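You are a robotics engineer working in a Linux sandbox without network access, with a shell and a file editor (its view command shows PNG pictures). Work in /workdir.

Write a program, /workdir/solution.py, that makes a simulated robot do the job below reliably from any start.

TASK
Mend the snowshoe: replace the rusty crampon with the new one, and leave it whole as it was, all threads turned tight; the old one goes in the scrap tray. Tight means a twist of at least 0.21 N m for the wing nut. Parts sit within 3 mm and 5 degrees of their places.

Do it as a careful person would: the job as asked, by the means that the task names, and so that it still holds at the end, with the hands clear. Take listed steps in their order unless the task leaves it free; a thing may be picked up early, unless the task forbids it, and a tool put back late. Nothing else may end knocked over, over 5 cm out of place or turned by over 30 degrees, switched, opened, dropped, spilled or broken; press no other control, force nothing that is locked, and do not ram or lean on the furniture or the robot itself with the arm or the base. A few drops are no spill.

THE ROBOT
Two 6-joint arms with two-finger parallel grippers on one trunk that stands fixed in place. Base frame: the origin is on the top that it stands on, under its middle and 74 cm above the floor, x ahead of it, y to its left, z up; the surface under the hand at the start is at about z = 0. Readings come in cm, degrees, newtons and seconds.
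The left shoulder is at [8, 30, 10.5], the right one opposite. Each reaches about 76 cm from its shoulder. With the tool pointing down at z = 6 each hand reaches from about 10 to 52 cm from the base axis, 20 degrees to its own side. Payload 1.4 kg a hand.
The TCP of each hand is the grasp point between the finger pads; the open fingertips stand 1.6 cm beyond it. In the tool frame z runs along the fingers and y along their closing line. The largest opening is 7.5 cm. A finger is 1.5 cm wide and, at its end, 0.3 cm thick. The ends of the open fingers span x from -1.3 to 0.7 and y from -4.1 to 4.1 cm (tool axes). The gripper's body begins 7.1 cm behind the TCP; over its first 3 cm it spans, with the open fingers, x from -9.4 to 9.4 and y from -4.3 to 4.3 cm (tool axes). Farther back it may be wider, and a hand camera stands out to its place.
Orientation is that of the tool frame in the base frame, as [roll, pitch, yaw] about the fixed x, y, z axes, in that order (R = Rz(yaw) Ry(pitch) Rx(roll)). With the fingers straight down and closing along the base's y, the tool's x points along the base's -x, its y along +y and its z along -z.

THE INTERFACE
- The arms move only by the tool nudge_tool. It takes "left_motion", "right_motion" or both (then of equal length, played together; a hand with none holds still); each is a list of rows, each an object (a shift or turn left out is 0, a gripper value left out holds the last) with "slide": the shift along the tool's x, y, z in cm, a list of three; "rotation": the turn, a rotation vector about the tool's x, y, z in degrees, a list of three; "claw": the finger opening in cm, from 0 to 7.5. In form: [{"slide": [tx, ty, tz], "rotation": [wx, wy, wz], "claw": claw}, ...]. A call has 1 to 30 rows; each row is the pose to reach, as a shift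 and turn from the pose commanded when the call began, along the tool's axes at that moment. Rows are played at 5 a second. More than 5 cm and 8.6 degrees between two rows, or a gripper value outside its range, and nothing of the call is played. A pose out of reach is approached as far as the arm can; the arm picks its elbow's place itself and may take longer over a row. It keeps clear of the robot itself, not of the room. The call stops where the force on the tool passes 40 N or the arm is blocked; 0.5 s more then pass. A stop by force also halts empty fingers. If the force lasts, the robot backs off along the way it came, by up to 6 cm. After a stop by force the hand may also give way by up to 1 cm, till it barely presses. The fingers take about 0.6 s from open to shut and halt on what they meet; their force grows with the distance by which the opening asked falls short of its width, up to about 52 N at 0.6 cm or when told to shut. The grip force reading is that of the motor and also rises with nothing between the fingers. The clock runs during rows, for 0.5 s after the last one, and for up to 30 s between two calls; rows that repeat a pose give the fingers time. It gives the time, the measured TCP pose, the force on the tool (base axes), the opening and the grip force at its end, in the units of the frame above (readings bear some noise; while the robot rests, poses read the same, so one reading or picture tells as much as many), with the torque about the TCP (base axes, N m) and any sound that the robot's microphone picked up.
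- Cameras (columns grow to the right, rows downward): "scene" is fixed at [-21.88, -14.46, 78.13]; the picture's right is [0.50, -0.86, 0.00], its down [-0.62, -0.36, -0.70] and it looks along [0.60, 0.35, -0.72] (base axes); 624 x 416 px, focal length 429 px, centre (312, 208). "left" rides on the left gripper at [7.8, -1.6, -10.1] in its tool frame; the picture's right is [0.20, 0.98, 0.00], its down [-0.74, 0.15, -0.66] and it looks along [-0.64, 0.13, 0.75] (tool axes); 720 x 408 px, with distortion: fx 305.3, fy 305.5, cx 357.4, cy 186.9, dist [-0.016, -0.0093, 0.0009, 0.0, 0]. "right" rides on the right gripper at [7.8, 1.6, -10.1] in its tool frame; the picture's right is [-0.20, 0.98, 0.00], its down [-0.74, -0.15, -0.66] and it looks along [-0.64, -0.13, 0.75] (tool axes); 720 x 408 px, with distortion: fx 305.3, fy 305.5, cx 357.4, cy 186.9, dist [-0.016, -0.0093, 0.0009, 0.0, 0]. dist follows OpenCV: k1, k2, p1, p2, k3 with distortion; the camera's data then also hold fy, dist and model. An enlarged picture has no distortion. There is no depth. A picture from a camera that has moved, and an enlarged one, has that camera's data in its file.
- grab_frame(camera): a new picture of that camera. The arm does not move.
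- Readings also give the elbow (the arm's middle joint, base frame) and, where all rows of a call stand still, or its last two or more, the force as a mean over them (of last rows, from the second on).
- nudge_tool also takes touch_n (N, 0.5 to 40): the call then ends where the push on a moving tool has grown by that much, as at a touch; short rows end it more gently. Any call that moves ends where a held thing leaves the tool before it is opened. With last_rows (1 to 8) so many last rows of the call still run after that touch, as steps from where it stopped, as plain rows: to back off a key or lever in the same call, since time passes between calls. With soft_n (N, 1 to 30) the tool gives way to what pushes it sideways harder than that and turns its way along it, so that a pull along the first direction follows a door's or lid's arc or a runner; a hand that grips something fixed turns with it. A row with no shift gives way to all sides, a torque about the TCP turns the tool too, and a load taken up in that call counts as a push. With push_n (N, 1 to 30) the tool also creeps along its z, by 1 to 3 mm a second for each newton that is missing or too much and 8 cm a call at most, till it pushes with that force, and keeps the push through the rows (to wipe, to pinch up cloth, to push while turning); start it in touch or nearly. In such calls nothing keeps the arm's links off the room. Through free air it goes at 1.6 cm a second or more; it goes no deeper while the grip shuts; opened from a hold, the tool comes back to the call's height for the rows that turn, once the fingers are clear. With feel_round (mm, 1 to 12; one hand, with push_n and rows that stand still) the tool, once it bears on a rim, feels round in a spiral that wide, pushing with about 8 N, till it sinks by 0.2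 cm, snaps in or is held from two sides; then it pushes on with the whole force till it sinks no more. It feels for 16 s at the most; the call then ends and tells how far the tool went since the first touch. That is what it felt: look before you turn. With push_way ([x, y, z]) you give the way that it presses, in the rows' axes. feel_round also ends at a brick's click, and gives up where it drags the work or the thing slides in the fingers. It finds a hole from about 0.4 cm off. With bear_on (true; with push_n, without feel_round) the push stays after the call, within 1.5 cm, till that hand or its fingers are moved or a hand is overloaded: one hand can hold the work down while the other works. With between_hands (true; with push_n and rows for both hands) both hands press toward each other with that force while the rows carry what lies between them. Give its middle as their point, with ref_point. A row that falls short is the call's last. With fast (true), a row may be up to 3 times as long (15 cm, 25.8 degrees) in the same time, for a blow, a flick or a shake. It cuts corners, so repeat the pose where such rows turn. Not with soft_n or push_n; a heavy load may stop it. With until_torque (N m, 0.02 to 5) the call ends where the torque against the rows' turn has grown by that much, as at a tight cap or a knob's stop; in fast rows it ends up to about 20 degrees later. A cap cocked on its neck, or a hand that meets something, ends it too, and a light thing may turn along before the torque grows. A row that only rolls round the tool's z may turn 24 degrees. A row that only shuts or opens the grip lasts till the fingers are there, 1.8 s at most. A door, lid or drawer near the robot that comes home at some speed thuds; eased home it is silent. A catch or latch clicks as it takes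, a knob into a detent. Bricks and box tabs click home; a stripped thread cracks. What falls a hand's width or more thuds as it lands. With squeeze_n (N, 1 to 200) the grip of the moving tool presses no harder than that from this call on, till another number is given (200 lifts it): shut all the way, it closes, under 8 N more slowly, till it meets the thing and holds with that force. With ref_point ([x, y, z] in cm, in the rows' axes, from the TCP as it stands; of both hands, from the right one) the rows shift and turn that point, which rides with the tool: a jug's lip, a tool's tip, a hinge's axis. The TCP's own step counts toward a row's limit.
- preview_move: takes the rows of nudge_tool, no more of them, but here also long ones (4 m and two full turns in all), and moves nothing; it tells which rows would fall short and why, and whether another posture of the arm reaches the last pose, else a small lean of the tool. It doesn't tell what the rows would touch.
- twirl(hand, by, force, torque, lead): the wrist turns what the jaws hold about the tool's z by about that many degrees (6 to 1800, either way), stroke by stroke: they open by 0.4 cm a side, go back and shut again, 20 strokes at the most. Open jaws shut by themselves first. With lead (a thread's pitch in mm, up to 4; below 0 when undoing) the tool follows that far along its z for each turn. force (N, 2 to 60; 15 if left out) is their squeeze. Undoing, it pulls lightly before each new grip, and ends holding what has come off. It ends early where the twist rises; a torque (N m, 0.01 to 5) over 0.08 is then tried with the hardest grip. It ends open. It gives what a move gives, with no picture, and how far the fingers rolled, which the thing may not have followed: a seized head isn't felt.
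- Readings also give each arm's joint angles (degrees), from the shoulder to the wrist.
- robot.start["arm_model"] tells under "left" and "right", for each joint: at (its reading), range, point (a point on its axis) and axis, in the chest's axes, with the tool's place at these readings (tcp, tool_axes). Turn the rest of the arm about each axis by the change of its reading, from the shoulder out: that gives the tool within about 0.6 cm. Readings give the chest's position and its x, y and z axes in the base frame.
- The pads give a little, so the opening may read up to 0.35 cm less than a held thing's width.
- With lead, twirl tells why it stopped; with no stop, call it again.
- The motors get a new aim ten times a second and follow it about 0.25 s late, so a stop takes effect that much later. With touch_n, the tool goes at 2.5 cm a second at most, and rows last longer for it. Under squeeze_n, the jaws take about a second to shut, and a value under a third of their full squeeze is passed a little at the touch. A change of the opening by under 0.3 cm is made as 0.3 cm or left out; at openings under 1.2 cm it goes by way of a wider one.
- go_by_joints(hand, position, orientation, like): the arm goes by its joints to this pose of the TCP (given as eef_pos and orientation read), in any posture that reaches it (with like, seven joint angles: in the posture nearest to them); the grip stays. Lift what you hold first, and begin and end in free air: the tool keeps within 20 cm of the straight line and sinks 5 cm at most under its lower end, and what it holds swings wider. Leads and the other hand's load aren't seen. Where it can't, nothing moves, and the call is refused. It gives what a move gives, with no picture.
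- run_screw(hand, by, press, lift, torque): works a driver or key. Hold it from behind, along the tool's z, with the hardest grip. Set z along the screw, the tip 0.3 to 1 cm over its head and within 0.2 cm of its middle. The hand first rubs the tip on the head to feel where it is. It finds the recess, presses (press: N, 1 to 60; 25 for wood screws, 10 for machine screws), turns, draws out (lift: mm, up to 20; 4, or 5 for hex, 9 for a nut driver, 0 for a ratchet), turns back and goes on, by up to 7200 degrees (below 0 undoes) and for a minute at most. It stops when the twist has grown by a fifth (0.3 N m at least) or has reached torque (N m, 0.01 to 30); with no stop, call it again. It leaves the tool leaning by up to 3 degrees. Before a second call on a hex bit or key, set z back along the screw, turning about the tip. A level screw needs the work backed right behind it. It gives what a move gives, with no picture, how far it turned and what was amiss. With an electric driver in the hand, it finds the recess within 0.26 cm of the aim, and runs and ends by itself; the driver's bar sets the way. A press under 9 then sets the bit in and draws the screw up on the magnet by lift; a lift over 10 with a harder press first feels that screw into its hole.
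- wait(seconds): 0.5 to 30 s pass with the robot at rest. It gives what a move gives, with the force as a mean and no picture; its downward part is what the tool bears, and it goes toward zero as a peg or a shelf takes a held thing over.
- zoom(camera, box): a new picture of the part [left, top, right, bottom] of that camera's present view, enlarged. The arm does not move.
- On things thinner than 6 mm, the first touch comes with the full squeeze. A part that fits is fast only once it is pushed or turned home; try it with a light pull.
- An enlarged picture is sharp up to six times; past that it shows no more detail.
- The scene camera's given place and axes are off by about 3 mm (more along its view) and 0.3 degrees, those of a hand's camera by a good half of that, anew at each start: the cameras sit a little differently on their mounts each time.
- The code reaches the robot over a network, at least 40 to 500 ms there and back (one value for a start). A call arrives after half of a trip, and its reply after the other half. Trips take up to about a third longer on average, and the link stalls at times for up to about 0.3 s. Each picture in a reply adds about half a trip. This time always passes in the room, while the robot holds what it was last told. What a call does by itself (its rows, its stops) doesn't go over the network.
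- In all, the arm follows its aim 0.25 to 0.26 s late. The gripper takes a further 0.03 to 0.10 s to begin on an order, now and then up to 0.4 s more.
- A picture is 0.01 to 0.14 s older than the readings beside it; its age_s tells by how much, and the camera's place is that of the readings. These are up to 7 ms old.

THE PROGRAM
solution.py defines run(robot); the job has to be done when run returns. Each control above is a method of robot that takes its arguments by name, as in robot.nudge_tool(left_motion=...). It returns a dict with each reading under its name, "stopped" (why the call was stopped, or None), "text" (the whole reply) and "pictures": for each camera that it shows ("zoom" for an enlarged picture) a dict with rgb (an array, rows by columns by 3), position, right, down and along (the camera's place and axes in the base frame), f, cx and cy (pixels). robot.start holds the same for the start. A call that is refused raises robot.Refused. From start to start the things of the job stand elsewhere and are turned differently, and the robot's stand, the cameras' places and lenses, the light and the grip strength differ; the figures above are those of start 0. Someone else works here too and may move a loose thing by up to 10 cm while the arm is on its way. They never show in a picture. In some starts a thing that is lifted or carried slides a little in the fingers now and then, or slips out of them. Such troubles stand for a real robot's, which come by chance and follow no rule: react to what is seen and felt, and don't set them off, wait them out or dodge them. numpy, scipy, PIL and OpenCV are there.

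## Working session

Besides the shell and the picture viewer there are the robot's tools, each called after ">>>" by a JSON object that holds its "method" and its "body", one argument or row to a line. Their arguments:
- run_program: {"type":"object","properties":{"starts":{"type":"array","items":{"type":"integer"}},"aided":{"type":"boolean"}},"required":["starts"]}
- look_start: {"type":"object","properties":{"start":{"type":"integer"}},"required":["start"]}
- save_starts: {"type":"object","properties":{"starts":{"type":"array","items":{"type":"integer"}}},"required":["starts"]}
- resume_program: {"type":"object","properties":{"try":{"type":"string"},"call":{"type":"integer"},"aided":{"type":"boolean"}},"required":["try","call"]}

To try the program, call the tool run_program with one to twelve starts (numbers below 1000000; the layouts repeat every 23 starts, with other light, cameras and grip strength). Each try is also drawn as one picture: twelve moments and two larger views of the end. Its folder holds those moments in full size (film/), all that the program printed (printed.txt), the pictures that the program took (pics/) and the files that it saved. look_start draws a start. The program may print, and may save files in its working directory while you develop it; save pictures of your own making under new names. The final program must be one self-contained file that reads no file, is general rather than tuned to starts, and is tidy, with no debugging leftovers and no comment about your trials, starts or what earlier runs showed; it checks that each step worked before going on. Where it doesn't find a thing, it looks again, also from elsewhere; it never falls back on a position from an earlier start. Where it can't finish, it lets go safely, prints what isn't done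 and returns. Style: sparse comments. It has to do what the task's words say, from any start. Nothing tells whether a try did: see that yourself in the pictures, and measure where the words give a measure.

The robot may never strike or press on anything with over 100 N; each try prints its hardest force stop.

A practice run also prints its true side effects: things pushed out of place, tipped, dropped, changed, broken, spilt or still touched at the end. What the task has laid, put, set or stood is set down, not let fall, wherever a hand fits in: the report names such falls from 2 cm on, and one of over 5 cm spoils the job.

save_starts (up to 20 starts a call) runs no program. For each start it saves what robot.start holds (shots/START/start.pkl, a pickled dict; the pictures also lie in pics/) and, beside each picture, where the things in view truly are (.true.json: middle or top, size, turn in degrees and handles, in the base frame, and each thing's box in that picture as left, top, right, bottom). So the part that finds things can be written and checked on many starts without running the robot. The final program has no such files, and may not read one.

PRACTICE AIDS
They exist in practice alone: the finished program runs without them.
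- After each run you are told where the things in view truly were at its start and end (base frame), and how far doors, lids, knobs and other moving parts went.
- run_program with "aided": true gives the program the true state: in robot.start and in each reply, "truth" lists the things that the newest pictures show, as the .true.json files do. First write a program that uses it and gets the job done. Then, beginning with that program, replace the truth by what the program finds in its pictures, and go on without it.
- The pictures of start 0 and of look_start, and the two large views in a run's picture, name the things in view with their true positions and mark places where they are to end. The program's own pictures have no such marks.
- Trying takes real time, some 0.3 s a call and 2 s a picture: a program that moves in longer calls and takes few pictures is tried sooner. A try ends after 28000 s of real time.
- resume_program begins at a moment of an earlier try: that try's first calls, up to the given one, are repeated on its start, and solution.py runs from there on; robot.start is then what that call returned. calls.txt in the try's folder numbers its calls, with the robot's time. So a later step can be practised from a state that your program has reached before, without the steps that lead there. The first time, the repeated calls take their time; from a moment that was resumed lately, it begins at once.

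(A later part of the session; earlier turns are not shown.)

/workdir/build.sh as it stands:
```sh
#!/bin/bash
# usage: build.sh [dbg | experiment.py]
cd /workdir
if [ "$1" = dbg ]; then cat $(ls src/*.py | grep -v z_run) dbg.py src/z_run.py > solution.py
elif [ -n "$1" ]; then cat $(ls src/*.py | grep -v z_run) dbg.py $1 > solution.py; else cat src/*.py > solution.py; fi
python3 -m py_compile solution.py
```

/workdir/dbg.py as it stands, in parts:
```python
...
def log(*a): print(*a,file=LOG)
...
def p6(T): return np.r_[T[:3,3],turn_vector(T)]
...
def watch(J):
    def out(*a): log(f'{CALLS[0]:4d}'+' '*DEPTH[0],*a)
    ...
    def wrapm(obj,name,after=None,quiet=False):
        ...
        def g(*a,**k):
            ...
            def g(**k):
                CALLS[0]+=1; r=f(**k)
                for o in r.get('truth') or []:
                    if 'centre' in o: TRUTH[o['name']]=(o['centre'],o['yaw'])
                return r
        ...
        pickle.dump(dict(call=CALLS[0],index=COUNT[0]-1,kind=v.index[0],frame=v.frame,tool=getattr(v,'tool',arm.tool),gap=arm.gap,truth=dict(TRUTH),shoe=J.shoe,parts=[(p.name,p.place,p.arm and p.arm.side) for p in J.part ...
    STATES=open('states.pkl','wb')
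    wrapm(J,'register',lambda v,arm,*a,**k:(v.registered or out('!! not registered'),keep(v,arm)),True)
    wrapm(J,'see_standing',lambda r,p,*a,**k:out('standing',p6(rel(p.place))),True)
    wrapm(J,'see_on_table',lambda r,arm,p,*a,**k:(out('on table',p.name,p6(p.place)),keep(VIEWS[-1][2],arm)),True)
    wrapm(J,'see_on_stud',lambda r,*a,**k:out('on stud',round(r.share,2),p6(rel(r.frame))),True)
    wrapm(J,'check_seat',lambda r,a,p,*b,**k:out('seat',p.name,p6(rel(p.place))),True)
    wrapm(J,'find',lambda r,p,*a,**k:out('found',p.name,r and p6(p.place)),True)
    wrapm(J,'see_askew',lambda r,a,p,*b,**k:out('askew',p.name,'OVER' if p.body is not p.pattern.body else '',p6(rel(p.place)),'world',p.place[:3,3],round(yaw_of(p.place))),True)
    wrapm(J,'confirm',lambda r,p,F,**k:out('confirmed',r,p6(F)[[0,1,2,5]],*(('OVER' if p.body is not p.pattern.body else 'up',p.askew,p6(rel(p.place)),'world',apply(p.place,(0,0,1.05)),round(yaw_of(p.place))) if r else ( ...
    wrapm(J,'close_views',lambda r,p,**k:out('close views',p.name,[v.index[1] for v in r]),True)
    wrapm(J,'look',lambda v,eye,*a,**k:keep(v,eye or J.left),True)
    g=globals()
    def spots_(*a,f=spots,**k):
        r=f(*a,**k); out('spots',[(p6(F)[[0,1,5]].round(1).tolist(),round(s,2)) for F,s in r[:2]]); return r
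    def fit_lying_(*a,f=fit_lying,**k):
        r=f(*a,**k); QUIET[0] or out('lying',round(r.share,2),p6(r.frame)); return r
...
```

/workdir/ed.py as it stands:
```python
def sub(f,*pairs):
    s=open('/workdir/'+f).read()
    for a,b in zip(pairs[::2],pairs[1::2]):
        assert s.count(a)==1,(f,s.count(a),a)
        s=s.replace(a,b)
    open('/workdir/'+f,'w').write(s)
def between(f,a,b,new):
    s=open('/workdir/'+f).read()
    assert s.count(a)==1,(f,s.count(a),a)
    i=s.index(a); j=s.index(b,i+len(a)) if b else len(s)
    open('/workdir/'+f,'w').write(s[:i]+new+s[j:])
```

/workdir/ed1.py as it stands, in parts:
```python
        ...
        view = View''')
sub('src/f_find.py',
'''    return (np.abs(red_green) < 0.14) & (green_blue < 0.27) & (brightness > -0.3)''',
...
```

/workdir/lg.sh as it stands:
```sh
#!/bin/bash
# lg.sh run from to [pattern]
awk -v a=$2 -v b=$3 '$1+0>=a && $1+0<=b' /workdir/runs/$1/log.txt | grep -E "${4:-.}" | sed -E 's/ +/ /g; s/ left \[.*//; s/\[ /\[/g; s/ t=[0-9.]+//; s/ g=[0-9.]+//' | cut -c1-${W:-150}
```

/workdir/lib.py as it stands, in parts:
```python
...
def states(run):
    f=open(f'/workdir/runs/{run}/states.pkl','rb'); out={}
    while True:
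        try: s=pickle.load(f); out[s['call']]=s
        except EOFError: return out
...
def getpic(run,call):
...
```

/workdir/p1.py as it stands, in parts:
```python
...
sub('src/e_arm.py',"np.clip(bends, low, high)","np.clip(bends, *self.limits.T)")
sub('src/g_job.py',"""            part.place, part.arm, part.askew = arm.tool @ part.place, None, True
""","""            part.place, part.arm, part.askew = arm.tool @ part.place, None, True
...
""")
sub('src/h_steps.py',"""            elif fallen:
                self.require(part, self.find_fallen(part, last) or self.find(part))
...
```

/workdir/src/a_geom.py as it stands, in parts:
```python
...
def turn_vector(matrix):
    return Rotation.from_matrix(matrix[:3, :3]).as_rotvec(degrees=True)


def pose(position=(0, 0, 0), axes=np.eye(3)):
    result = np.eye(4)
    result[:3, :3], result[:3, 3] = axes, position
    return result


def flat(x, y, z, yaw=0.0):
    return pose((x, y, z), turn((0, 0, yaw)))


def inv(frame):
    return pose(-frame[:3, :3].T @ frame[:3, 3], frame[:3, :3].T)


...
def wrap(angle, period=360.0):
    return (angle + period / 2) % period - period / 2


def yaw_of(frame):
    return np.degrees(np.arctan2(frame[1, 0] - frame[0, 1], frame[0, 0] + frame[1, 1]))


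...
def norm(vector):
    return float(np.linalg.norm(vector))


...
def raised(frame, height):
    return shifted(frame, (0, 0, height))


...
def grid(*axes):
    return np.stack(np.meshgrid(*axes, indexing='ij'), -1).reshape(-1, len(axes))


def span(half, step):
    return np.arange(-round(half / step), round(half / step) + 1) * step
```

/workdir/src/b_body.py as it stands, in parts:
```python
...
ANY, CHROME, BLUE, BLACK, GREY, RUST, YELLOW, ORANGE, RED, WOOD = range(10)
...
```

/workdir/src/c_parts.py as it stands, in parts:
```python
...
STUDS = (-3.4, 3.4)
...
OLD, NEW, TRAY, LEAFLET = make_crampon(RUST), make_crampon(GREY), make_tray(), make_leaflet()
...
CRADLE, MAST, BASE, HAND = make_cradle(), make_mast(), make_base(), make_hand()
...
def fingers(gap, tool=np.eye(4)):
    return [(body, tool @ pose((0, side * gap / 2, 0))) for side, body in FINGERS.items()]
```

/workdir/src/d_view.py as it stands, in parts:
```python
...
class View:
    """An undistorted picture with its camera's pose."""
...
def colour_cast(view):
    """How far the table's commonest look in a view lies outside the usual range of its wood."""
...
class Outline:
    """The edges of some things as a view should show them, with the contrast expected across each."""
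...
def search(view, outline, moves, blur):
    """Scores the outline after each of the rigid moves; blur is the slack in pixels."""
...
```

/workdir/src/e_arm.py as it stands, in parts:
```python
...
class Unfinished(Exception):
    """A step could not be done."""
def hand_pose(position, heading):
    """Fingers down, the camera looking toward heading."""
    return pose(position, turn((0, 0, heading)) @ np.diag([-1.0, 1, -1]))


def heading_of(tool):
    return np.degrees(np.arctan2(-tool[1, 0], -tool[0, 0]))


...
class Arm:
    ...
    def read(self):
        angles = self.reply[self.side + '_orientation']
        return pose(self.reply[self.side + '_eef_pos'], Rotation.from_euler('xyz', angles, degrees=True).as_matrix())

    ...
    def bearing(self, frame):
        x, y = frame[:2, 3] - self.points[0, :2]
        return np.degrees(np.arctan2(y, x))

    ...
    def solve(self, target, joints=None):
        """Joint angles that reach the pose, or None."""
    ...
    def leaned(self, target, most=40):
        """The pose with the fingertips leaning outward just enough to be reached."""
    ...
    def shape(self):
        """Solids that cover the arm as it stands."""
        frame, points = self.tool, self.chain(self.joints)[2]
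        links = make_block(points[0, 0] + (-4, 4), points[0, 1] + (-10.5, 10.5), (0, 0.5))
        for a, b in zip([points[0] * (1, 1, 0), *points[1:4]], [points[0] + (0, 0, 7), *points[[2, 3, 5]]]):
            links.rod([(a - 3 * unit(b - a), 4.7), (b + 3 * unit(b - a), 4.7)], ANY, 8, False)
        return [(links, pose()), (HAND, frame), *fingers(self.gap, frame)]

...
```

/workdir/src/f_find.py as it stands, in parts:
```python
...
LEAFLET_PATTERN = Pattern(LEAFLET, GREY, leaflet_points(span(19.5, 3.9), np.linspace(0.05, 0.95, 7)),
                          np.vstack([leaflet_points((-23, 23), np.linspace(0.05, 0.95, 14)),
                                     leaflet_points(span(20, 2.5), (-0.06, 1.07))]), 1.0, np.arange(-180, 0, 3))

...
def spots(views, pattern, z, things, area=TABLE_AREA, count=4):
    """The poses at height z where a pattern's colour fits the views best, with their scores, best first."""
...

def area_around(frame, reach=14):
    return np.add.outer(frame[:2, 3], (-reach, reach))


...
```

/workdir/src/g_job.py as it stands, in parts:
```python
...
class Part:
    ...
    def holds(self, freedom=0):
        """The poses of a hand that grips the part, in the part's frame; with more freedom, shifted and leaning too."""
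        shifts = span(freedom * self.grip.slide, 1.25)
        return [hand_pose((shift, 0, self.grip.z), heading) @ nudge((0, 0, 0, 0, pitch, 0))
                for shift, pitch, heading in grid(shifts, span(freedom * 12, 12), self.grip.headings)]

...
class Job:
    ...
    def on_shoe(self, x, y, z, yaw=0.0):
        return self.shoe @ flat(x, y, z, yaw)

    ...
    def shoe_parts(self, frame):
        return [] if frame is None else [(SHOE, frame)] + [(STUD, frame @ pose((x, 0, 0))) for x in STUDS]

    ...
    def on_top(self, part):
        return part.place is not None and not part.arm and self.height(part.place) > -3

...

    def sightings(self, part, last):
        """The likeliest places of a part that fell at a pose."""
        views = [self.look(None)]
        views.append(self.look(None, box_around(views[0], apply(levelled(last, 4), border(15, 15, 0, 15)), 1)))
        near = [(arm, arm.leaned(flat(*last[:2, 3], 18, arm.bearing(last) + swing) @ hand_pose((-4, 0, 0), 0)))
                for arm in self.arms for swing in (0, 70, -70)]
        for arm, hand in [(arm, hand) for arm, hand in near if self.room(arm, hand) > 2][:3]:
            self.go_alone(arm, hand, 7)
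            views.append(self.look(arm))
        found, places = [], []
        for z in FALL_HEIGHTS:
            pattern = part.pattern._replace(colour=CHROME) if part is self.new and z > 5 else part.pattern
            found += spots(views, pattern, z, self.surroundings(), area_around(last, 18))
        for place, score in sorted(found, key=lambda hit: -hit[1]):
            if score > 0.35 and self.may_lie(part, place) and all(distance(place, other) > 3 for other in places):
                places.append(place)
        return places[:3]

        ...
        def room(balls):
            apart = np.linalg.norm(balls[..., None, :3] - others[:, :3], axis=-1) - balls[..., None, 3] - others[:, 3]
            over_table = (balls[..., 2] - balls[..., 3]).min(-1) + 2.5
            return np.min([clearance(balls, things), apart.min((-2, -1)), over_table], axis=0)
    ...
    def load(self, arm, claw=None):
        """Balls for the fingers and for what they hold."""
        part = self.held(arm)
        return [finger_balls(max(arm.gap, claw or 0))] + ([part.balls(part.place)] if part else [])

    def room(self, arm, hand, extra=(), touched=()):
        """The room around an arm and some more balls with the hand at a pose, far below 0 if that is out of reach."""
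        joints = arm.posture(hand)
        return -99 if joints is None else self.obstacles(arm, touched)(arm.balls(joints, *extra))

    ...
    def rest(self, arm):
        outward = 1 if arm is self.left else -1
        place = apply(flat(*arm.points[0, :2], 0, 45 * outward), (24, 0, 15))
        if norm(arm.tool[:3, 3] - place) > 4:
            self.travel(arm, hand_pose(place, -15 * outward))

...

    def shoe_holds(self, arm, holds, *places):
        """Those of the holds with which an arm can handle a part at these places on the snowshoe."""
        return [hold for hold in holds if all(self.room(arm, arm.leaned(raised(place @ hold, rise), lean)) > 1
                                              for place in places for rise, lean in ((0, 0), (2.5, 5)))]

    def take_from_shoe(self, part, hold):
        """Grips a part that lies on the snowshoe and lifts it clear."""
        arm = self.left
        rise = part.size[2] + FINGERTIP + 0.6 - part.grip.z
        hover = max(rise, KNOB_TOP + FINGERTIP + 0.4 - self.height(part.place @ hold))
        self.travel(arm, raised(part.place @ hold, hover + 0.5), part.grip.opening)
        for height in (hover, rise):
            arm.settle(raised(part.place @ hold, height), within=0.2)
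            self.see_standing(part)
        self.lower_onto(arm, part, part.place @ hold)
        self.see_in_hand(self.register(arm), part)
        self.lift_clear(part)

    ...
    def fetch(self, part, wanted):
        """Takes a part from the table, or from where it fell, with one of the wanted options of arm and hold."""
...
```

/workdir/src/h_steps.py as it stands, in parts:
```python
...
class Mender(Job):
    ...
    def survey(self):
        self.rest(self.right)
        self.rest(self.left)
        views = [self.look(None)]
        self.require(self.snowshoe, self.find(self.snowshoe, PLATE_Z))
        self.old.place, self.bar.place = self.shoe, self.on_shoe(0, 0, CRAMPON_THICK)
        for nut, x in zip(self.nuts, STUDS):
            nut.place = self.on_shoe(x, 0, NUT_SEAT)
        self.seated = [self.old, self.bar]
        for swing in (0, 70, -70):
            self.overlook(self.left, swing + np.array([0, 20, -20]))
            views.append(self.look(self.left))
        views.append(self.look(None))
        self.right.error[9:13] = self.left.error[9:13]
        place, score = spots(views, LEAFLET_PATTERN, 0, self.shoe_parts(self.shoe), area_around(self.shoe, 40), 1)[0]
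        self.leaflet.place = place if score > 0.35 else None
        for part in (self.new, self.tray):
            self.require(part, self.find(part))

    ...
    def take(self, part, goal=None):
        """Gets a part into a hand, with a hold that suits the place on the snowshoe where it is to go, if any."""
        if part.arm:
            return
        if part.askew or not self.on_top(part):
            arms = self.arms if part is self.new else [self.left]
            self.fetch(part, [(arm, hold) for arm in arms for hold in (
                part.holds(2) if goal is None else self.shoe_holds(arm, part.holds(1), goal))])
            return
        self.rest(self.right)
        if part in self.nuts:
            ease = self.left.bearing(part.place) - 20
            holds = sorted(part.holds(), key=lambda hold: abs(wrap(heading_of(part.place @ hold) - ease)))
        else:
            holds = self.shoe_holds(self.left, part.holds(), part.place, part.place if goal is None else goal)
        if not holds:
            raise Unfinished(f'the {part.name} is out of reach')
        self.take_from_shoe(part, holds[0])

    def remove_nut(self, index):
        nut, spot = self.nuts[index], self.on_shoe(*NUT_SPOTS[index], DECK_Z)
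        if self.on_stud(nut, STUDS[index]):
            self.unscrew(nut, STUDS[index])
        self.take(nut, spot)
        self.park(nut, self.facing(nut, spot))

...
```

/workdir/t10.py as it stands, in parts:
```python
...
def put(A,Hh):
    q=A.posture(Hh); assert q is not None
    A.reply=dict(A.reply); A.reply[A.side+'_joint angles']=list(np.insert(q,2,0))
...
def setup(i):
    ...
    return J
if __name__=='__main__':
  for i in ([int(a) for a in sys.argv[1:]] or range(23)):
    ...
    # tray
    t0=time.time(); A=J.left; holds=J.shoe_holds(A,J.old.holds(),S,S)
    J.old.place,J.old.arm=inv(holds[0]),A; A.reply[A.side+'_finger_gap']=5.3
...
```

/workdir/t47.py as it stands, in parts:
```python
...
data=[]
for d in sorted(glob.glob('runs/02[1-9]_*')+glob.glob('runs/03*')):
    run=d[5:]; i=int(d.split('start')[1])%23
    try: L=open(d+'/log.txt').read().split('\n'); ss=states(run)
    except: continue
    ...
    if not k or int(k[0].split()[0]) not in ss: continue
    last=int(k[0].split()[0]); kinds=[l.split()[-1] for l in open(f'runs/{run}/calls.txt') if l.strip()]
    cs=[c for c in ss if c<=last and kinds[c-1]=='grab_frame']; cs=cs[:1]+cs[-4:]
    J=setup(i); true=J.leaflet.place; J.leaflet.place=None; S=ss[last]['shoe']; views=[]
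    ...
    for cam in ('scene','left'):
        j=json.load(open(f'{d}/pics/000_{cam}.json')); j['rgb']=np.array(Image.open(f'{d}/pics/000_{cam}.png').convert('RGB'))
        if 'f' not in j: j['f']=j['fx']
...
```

```bash
cd /workdir && cat > t48.py <<'EOF'
from t10 import *
import os
def load_all():
  data=[]
  for d in sorted(glob.glob('runs/02[1-9]_*')+glob.glob('runs/03*')):
    run=d[5:]; i=int(d.split('start')[1])%23
    try: L=open(d+'/log.txt').read().split('\n'); ss=states(run)
    except: continue
    k=[l for l in L if 'spots' in l and l.count('([')==1]
    if not k or int(k[0].split()[0]) not in ss: continue
    last=int(k[0].split()[0]); kinds=[l.split()[-1] for l in open(f'runs/{run}/calls.txt') if l.strip()]
    cs=[c for c in ss if c<=last and kinds[c-1]=='grab_frame']; cs=cs[:1]+cs[-4:]
    J=setup(i); true=J.leaflet.place; J.leaflet.place=None; S=ss[last]['shoe']; views=[]
    casts={}
    for cam in ('scene','left'):
        j=json.load(open(f'{d}/pics/000_{cam}.json')); j['rgb']=np.array(Image.open(f'{d}/pics/000_{cam}.png').convert('RGB'))
        if 'f' not in j: j['f']=j['fx']
        casts[cam]=colour_cast(View(j))
    for c in cs:
        v=getpic(run,c); scene=ss[c]['kind']=='scene'; v.look-=casts['scene' if scene else 'left']
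        try: put(J.left,J.left.leaned(ss[c]['tool']))
        except AssertionError: pass
        v.arms=[(MAST,pose())]+J.right.shape()+(J.left.shape() if scene else fingers(ss[c]['gap'],ss[c]['tool'])); v.scene=scene; views.append(v)
    yield run,true,S,J.shoe_parts(S),views
def refine(views,frame,things):
    for reach,angle,blur in ((6,18,1.0),(2,6,0.5)):
        steps=grid(span(reach,reach/5),span(reach,reach/8),span(angle,angle/8))
        moves=np.array([frame@flat(x,y,0,a)@inv(frame) for x,y,a in steps]); total=0
        for v in views:
            o=Outline(v,[(LEAFLET,frame)],things+v.arms,ANY)
            if len(o.points)>8: total=total+o.weights.sum()*search(v,o,moves,max(1.0,blur*0.5*v.f/np.median(np.linalg.norm(o.points-v.frame[:3,3],axis=1))))
        frame=moves[np.argmax(total)]@frame
    return frame
if __name__=='__main__':
  for run,true,S,things,views in load_all():
    F,s=spots(views,LEAFLET_PATTERN._replace(yaws=yaw_of(S)+span(30,3)),0,things,area_around(S,40),1)[0]; e=inv(true)@F
    t0=time.time(); G=refine(views,F,things); g=inv(true)@G
    print(run,round(s,2),e[:2,3].round(1),round(yaw_of(e)),'->',g[:2,3].round(1),round(yaw_of(g)),round(time.time()-t0,1))
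EOF
time python3 t48.py
```

```text
025_start276 0.66 [ 0.1 -0. ] -4 -> [0.1 1. ] 0 0.6
026_start276 0.66 [ 0.1 -0. ] -4 -> [0.1 1. ] 0 0.6
026_start278 0.69 [-1.5  1.7] -4 -> [-0.7  1.3] -1 0.8
026_start279 0.75 [-0.4  0.4] -3 -> [-0.4  0.4] 0 0.8
026_start295 0.73 [0.2 2.2] 2 -> [-1.   1.2] 0 0.9
027_start1 0.7 [2.  1.2] 2 -> [0.4 1.2] -1 0.8
027_start14 0.8 [0.7 0.2] 4 -> [-0.5 -0.2] 1 0.9
027_start20 0.68 [-0.8  0.8] -4 -> [0.8 0.7] 0 0.8
027_start8 0.76 [ 1.3 -0.5] 1 -> [0.1 0.2] -1 0.8
028_start12 0.77 [-0.9  0.5] -2 -> [-0.1  0.3] 0 1.0
028_start16 0.72 [-1.5 -1.2] 1 -> [-0.8  0.6] 1 0.7
028_start2 0.8 [-0.7  0.6] 2 -> [-0.3  0.1] 0 0.8
028_start21 0.65 [ 1.2 -0.8] 1 -> [-0.  1.] 0 0.8
028_start5 0.7 [-0.7 -0.2] -1 -> [0.5 0. ] 0 0.8
028_start9 0.71 [-0.1  0.4] -3 -> [0.3 0.9] 0 0.9
029_start299 0.65 [-0.1  0.4] -1 -> [0.7 0.6] 0 0.7
029_start300 0.7 [0.7 0.9] 2 -> [-0.1  0.9] 0 0.9
029_start301 0.56 [-5.8  0.9] -16 -> [1.6 1.6] 0 0.9
029_start302 0.79 [0.5 0.2] 0 -> [-0.7  0.4] 0 0.8
029_start303 0.74 [-0.  -0.6] -2 -> [ 0.4 -0.3] 0 0.9
029_start304 0.71 [-1.1  0.6] -4 -> [-0.3  0. ] 0 0.8
029_start305 0.79 [-0.6 -0.7] -1 -> [-0.6  0.8] 0 0.7
029_start306 0.67 [-0.2  0.6] 0 -> [0.2 0.6] 0 0.6
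029_start307 0.74 [-0.1  1.4] -2 -> [0.7 1.3] 0 0.9
029_start308 0.72 [-1.1  1.7] 0 -> [-0.7  0.7] 0 0.9
029_start309 0.74 [-1.   1.1] 2 -> [-0.6  0.3] 0 1.0
029_start310 0.62 [-0.2 -0.6] -2 -> [ 0.2 -0.3] 1 0.7
real	0m34.135s
user	0m36.043s
sys	0m0.885s
```

```bash
cd /workdir && python3 - <<'EOF'
from ed import *
sub('src/f_find.py',"1.0, np.arange(-180, 0, 3))","1.0, span(33, 3))")
sub('src/f_find.py','''def area_around(''','''def align(views, body, frame, things):
    """Slides and turns a large standing thing until its edges agree best with all the views."""
    for reach, angle, slack in ((6, 18, 0.5), (2, 6, 0.25)):
        steps = grid(span(reach, reach / 5), span(reach, reach / 8), [0], span(angle, angle / 8))
        moves, scores = np.array([frame @ flat(*step) @ inv(frame) for step in steps]), -1e-6 * np.abs(steps).sum(1)
        for view in views:
            outline = Outline(view, [(body, frame)], things + view.arms)
            if len(outline.points) > 8:
                depth = np.median(np.linalg.norm(outline.points - view.frame[:3, 3], axis=1))
                scores += outline.weights.sum() * search(view, outline, moves, max(1, slack * view.f / depth))
        frame = moves[scores.argmax()] @ frame
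    return frame


def area_around(''')
sub('src/h_steps.py','''        place, score = spots(views, LEAFLET_PATTERN, 0, self.shoe_parts(self.shoe), area_around(self.shoe, 40), 1)[0]
        self.leaflet.place = place if score > 0.35 else None
''','''        self.find_leaflet(views)
''')
sub('src/g_job.py','''    def sightings(self''','''    def find_leaflet(self, views):
        """Notes where the leaflet stands, if there is one that faces the robot across the snowshoe."""
        facing, things = yaw_of(self.shoe) % 180 - 180, self.shoe_parts(self.shoe)
        pattern = LEAFLET_PATTERN._replace(yaws=facing + LEAFLET_PATTERN.yaws)
        place, score = spots(views, pattern, 0, things, area_around(self.shoe, 40), 1)[0]
        self.leaflet.place = align(views, LEAFLET, place, things) if score > 0.35 else None

    def sightings(self''')
sub('dbg.py',"    wrapm(J,'see_askew'","    wrapm(J,'find_leaflet',lambda r,v:out('leaflet',J.leaflet.place is not None and p6(J.leaflet.place)),True)\n    wrapm(J,'see_askew'")
EOF
sed -i 's/G=refine(views,F,things)/G=align(views,LEAFLET,F,things)/' t48.py; python3 t48.py | awk '{print $1,$(NF-3),$(NF-2),$(NF-1)}' | tr '\n' ';'; echo; W=190 ./lg.sh 029_start301 240 420 'DROP|!! (trav|lift|check|drag|see)|confirmed|found|drag|askew|relay|fetch|pick_up|on table|in hand' | head -50
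```

```text
025_start276 1. ] 0;026_start276 1. ] 0;026_start278 [-0.7 1.3] -1;026_start279 [-0.4 0.4] 0;026_start295 [-1. 1.2] 0;027_start1 [0.4 1.2] -1;027_start14 [-0.5 -0.2] 1;027_start20 [0.8 0.7] 0;027_start8 [0.1 0.2] -1;028_start12 [-0.1 0.3] 0;028_start16 [-0.8 0.6] 1;028_start2 [-0.3 0.1] 0;028_start21 [-0. 1.] 0;028_start5 0. ] 0;028_start9 [0.3 0.9] 0;029_start299 [0.7 0.6] 0;029_start300 [-0.1 0.9] 0;029_start301 [1.6 1.6] 0;029_start302 [-0.7 0.4] 0;029_start303 0.4 -0.3] 0;029_start304 0. ] 0;029_start305 [-0.6 0.8] 0;029_start306 [0.2 0.6] 0;029_start307 [0.7 1.3] 0;029_start308 [-0.7 0.7] 0;029_start309 [-0.6 0.3] 0;029_start310 0.2 -0.3] 1;
 242 in hand 0.84 [-0.12 -0.06 -0.27 -0.59 1.56 -0.46] -> [-19.65 -0.11 0.97 0. 0.64 -0.17]
 254 in hand 0.97 [-0.14 0.01 0.04 0.62 0.23 -0.06] -> [-0.02 -0.06 0.02 -0.28 0.18 0.08]
 257 in hand 0.95 [-0.14 0.01 0.05 0.49 0.1 -0.03] -> [0.07 -0.04 4.1 -0. -0.4 0.03]
 259 on table scrap tray [36.44 52.43 0. 0. 0. 70.98]
 260 in hand 0.98 [-0.14 0.01 0.92 0.27 -0.39 0.05] -> [-38.55 -13.57 4.93 0.73 -0.57 161.65]
 262 !! travel Lost('the rusty crampon left the fingers')
 281 confirmed True [28.65 57.23 0. 81. ] up False [-48.61 -6.04 -7.8 0. 0. 162.28] world [28.71 56.85 1.05] 72 truly None
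 281 fetch rusty crampon
 281 relay rusty crampon
 281 drag rusty crampon
 288 !! drag Lost('the rusty crampon had to be drawn into the open')
 288 !! relay Lost('the rusty crampon had to be drawn into the open')
 288 !! fetch Lost('the rusty crampon had to be drawn into the open')
 307 confirmed True [24.21 56.85 0. 63. ] up False [-48.55 -10.34 -7.8 0. 0. 156.75] world [24.42 56.8 1.05] 67 truly None
 307 fetch rusty crampon
 307 pick_up rusty crampon
 309 on table rusty crampon [24.49 56.65 0. 0. 0. 66.28]
 312 on table rusty crampon [24.49 56.89 0. 0. 0. 66.65]
 314 on table rusty crampon [24.51 56.93 0. 0. 0. 66.57]
 318 in hand 0.99 [0.1 0.01 0.05 0.02 0.64 -0.1 ] -> [-48.72 -10.37 -7.8 -0.16 0.62 156.7 ]
 321 on table scrap tray [37.01 52.13 0. 0. 0. 70.42]
 322 in hand 0.98 [0.09 0.01 0.07 -0.12 0.62 -0.1 ] -> [-38.62 -13.18 5.31 -2.28 1.24 161.18]
 330 on table scrap tray [36.71 52.31 0. 0. 0. 70.7 ]
 331 fetch new crampon
 331 relay new crampon
 331 pick_up new crampon right
 333 on table new crampon [42.16 -19.44 0. -0. -0. -176.76]
 336 on table new crampon [41.95 -19.43 0. -0. -0. -177.15]
 338 on table new crampon [41.92 -19.5 0. -0. -0. -177.21]
 342 in hand 0.9 [-2.42 0.02 0.07 0.11 0.04 -0.43] -> [27.64 7.24 -7.86 0.08 0.21 -86.91]
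 345 in hand 0.91 [-2.44 0.01 0.09 0.06 0.07 -0.4 ] -> [26.32 -8.63 -4.07 -0.28 -1.05 -89.95]
 351 on table new crampon [25.98 -17.93 0. -0. -0. -179.85]
 352 pick_up new crampon
 355 on table new crampon [27.57 -17.46 0. 0. 0. 175.14]
 357 pick_up new crampon
 360 on table new crampon [27.8 -17.31 0. 0. 0. 175.37]
 364 on table new crampon [27.68 -17.38 0. 0. 0. 175.25]
 367 on table new crampon [27.66 -17.4 0. 0. 0. 175.24]
 371 in hand 0.93 [0.03 -0. 0.17 0.05 -12.33 0.06] -> [25.67 -6.92 -7.84 0.08 -0.59 -94.6 ]
 379 in hand 0.92 [0.02 0.01 0.17 0.01 -11.92 -0.01] -> [0.08 0.19 2.25 4.15 -2.48 0.27]
 382 in hand 0.92 [0.02 0.01 0.17 0.03 -11.55 -0.01] -> [0.16 0.13 2.27 4.05 -2.8 0. ]
 385 in hand 0.93 [0.01 0.01 0.17 0.03 -11.3 -0.02] -> [0.13 0.18 2.26 4.18 -2.84 0.1 ]
 387 in hand 0.93 [0.01 0.01 0.17 0.03 -11.24 -0.01] -> [0.11 0.16 2.21 4.09 -2.87 -0.16]
 389 in hand 0.92 [0.01 0.01 0.17 0.05 -11.17 -0. ] -> [0.09 0.09 1.7 0.36 -0.08 0.19]
 394 in hand 0.93 [0.01 0.01 0.17 0.06 -11.04 -0. ] -> [0.22 0.1 2.25 3.96 -2.99 -0.22]
 396 in hand 0.93 [0. 0.01 0.17 0.06 -10.95 -0.01] -> [0.02 0.09 2.28 3.98 -2.87 0.01]
 400 in hand 0.91 [-0. 0.01 0.17 -0. -10.6 -0.03] -> [0.14 0.21 2.18 4.14 -2.61 0.16]
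 402 in hand 0.91 [-0. 0.01 0.17 0.02 -10.53 -0.02] -> [0.06 0.06 2.39 3.9 -2.83 -0.13]
 404 in hand 0.89 [-0.01 0.01 0.16 0.15 -10.36 0.03] -> [0.01 0.04 1.13 -0.29 0.07 -0.02]
 418 in hand 0.86 [-0.13 -0.04 -0.42 -0.59 1.28 -0.28] -> [-19.59 -0.33 -0.52 -0.02 1.43 0.33]
```

```bash
cd /workdir && cat > t49.py <<'EOF'
import glob,re,sys
import numpy as np
for d in sorted(sum([glob.glob('runs/'+p+'*') for p in sys.argv[1:]],[])):
    L=open(d+'/log.txt').read().split('\n'); out=[]; cur=None
    for l in L:
        w=l.split()
        if len(w)>1 and w[1]=='thread_on': cur=[w[2][:3]+w[3][:1],0,0,0]; out.append(cur)
        elif len(w)>1 and w[1] in('release',): cur=None
        elif cur and len(w)>1:
            if w[1]=='line_up': cur[1]+=1
            if w[1]=='in' and '->' in l:
                v=list(map(float,re.findall(r'-?\d+\.?\d*',l.split('->')[1]))); cur[2]+=1; cur[3]=max(cur[3],round(np.hypot(v[3],v[4])))
    print(d[5:],'L',int(d.split('start')[1])%23,' '.join(f'{n}:{a}/{b}/{c}°' for n,a,b,c in out), 'twists',sum(' twist ' in l for l in L),'short',sum('fell short' in l for l in L),'unreg',sum('not registered' in l for l in L))
EOF
python3 t49.py 029
```

```text
029_start299 L 0 newc:1/3/0° clab:1/2/0° winn:1/3/0° winn:3/9/1° twists 52 short 0 unreg 8
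029_start300 L 1 newc:1/5/1° clab:1/3/2° winn:1/5/1° winn:1/4/1° twists 52 short 0 unreg 6
029_start301 L 2 newc:2/10/5° clab:1/4/1° winn:1/4/1° winn:1/3/1° twists 52 short 0 unreg 6
029_start302 L 3 newc:1/2/0° clab:1/3/2° winn:1/5/1° winn:1/5/1° twists 52 short 0 unreg 5
029_start303 L 4 newc:1/5/3° clab:1/3/1° winn:1/3/1° winn:1/3/1° twists 52 short 0 unreg 4
029_start304 L 5 newc:1/2/0° clab:2/6/2° winn:1/3/1° winn:3/7/1° twists 52 short 0 unreg 3
029_start305 L 6 newc:2/5/1° clab:1/3/2° winn:1/5/1° winn:1/5/2° twists 52 short 0 unreg 11
029_start306 L 7  twists 13 short 0 unreg 0
029_start307 L 8 newc:1/3/0° clab:1/4/2° winn:1/4/1° winn:2/4/1° twists 52 short 0 unreg 3
029_start308 L 9 newc:1/3/1° clab:1/3/2° winn:1/5/1° winn:1/4/1° twists 52 short 0 unreg 4
029_start309 L 10 newc:1/4/0° clab:1/2/2° winn:1/3/1° winn:1/3/2° twists 52 short 0 unreg 6
029_start310 L 11 newc:1/3/3° clab:1/2/2° winn:1/5/1° winn:1/5/2° twists 52 short 0 unreg 4
```

```bash
cd /workdir && sed -i 's/for rise, lean in ((0, 0), (2.5, 5)))\]/for rise, lean in ((0, 0), (2.5, 2)))]/' src/g_job.py && python3 t10.py 2>&1 | grep -v tray | cut -c1-150; cat > t50.py <<'EOF'
from t10 import *
for i in (2,4,0,1):
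    J=setup(i); A=J.left; S=J.shoe
    print(i,[(round(heading_of(h)),round(turn_vector(inv(hand_pose((0,0,0),heading_of(h)))@h)[1]),round(A.solve(raised(S@h,2.5))[3])) if A.solve(raised(S@h,2.5)) is not None else None for h in J.new.holds(1) if h[0,3]==0])
    for p,pl in ((J.old,[S]),(J.bar,[J.on_shoe(0,0,.3),J.bar.place])): print('   ',p.name,[(round(heading_of(h)),[round(A.solve(raised(q@h,2.5))[3]) for q in pl]) for h in J.shoe_holds(A,p.holds(),*pl)])
    print('   nut',[round(A.solve(hand_pose(J.on_shoe(x,0,2.3+2.75)[:3,3],0))[3]) for x in STUDS])
EOF
python3 t50.py
```

```text
0 [21.  -9.7] -108 ([('l', 0, 0, 1.25)], 2.4) 0.2
1 [29.9 -4. ] -19 ([('l', 0, 0, 1.25)], 1.9) 0.2
2 [ 42.1 -17.7] 178 ([('r', 180, 0, 2.5)], 2.2, [24.0, -18.0], 180, [('l', 0, 0, 0.0), ('l', 0, 0, 1.25)]) 5.4
3 [ 39.3 -15. ] 159 ([('r', 180, 0, 0.0)], 2.3, [34.0, -12.0], 160, [('l', 180, 12, 0.0), ('l', 180, 12, 1.25)]) 2.8
4 [ 27.2 -26.8] -63 ([('r', 0, 0, 0.0)], 3.0, [24.0, -18.0], -60, [('l', 0, 12, 0.0), ('l', 0, 12, -1.25)]) 4.1
5 [27.9 -9.1] -45 ([('l', 0, 0, 0.0)], 3.0) 0.2
6 [ 15.8 -16.1] 55 ([('r', 0, 0, 0.0)], 1.0, [18.0, -20.0], 120, [('l', 180, 12, 1.25), ('r', 180, 0, 0.0)]) 3.8
7 [ 21.  -13.9] 168 ([('l', 180, 0, 0.0)], 3.0) 0.2
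8 [15.3 -4.2] -157 ([('l', 0, 0, 0.0)], 2.1) 0.2
9 [ 11.5 -10.6] 155 ([('l', 180, 12, 0.0)], 2.3) 0.2
10 [  9.4 -13.3] 131 ([('r', 0, 0, 0.0)], 1.4, [18.0, -20.0], 120, [('l', 180, 12, 1.25), ('r', 180, 0, 0.0)]) 3.3
11 [ 33.  -22.2] -15 ([('r', 0, 0, 0.0)], 3.0, [26.0, -16.0], -20, [('l', 0, 12, 0.0), ('l', 0, 12, -1.25)]) 5.5
12 [  9.  -14.5] 84 ([('l', 180, 24, 0.0)], 2.2, [18.0, -20.0], 100, [('l', 180, 12, 1.25)]) 3.3
13 [14.9 -0.4] 72 ([('l', 180, 0, 0.0)], 3.0) 0.3
14 [ 39.3 -18.3] 106 ([('r', 0, 0, 0.0)], 3.0, [26.0, -16.0], 40, [('l', 0, 0, 0.0), ('l', 0, 0, -1.25)]) 7.5
15 [ 8.9 -4.8] -127 ([('l', 0, 12, -2.5)], 0.8, [10.0, -8.0], -120, [('l', 0, 0, -1.25), ('l', 0, 12, 0.0)]) 2.6
16 [33.3 -7.7] 141 ([('l', 180, 0, 1.25)], 3.0) 0.2
17 [11.6 -8.7] -112 ([('l', 0, 12, 0.0)], 2.6) 0.2
18 [ 38.2 -17.9] 39 ([('r', 0, 0, 0.0)], 2.6, [26.0, -16.0], 40, [('l', 0, 0, 0.0), ('l', 0, 0, -1.25)]) 5.7
19 [14.9  4.5] -167 ([('l', 0, 0, 0.0)], 2.0) 0.2
20 [ 22.6 -21.5] 127 ([('r', 180, 0, 0.0)], 3.0) 0.2
21 [ 22.4 -12.2] 31 ([('l', 180, 0, 0.0)], 2.1) 0.2
22 [ 31.2 -13.9] -19 ([('l', 0, 12, 0.0)], 2.0) 0.2
2 [(0, -12, 69), (180, -12, 84), (0, 0, 78), (180, 0, 75), (0, 12, 87), (180, 12, 66)]
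    rusty crampon [(0, [78])]
    clamp bar [(90, [82, 75]), (0, [81, 74])]
   nut [80, 83]
4 [(0, -12, 69), (180, -12, 84), (0, 0, 78), (180, 0, 75), (0, 12, 87), (180, 12, 66)]
    rusty crampon [(0, [78])]
    clamp bar [(90, [82, 75]), (0, [81, 74])]
   nut [80, 83]
0 [(0, -12, 77), (180, -12, 74), (0, 0, 74), (180, 0, 75), (0, 12, 73), (180, 12, 77)]
    rusty crampon [(0, [74]), (180, [75])]
    clamp bar [(90, [79, 86]), (180, [78, 85])]
   nut [79, 78]
1 [(0, -12, 71), (180, -12, 79), (0, 0, 75), (180, 0, 74), (0, 12, 79), (180, 12, 70)]
    rusty crampon [(0, [75]), (180, [74])]
    clamp bar [(90, [78, 76]), (0, [77, 74]), (180, [77, 75])]
   nut [77, 79]
```

```bash
cd /workdir && python3 - <<'EOF'
from ed import *
between('src/g_job.py','    def shoe_holds(','    def take_from_shoe(','''    def shoe_holds(self, arms, holds, *places):
        """The options of arm and hold that handle a part at these places on the snowshoe with the least lean."""
        for leans in ((0, 2), (0, 5), (5, 9)):
            options = [(arm, hold) for arm in arms for hold in holds
                       if all(self.room(arm, arm.leaned(raised(place @ hold, rise), lean)) > 1
                              for place in places for rise, lean in zip((0, 2.5), leans))]
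            if options:
                return options
        raise Unfinished('a place on the snowshoe is out of reach')

''')
between('src/h_steps.py','        if part.askew or not self.on_top(part):','    def remove_nut(','''        if part.askew or not self.on_top(part):
            arms = self.arms if part is self.new else [self.left]
            self.fetch(part, [(self.left, hold) for hold in part.holds(2)] if goal is None
                       else self.shoe_holds(arms, part.holds(1), goal))
            return
        self.rest(self.right)
        if part in self.nuts:
            ease = self.left.bearing(part.place) - 20
            hold = min(part.holds(), key=lambda option: abs(wrap(heading_of(part.place @ option) - ease)))
        else:
            _, hold = self.shoe_holds([self.left], part.holds(), part.place, part.place if goal is None else goal)[0]
        self.take_from_shoe(part, hold)

''')
sub('t10.py','holds=J.shoe_holds(A,J.old.holds(),S,S)','holds=[h for a,h in J.shoe_holds([A],J.old.holds(),S,S)]')
EOF
python3 t10.py 0 2 6 20 2>&1 | cut -c1-150; ./build.sh dbg
```

```text
0 [21.  -9.7] -108 ([('l', 0, 0, 1.25)], 2.4) 0.2
    tray [63.9 35.7] lean 14 floor 0.4 room 2.7 2.7 seen 0.84 t 2.3 dh 20 vp [  5.51 -17.85  15.  ] lean 5 [(16, np.float64(2.3), np.float64(8.2), np.
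2 [ 42.1 -17.7] 178 ([('r', 180, 0, 2.5)], 2.2, [24.0, -18.0], 180, [('l', 0, 0, 0.0), ('l', 0, 0, 1.25)]) 5.3
    tray [34.9 53.4] lean 0 floor 0.4 room 2.0 2.0 seen 0.71 t 0.8 dh 0 vp [ 5. 12. 15.] lean 9 [(17, np.float64(2.2), np.float64(6.7), np.float64(15.
6 [ 15.8 -16.1] 55 ([('r', 0, 0, 0.0)], 1.0, [18.0, -20.0], 120, [('l', 180, 12, 1.25), ('r', 180, 0, 0.0)]) 4.2
    tray [56.  32.3] lean 9 floor 0.4 room 3.4 3.2 seen 0.82 t 1.4 dh 5 vp [ 9.94 12.05 20.  ] lean 33 [(13, np.float64(2.3), np.float64(9.2), np.floa
20 [ 22.6 -21.5] 127 ([('r', 180, 0, 0.0)], 3.0) 0.2
    tray [44.2 37.9] lean 0 floor 0.4 room 1.8 1.8 seen 0.77 t 0.3 dh 1 vp [ 5. 12. 15.] lean 14 [(16, np.float64(2.3), np.float64(10.3), np.float64(1
```

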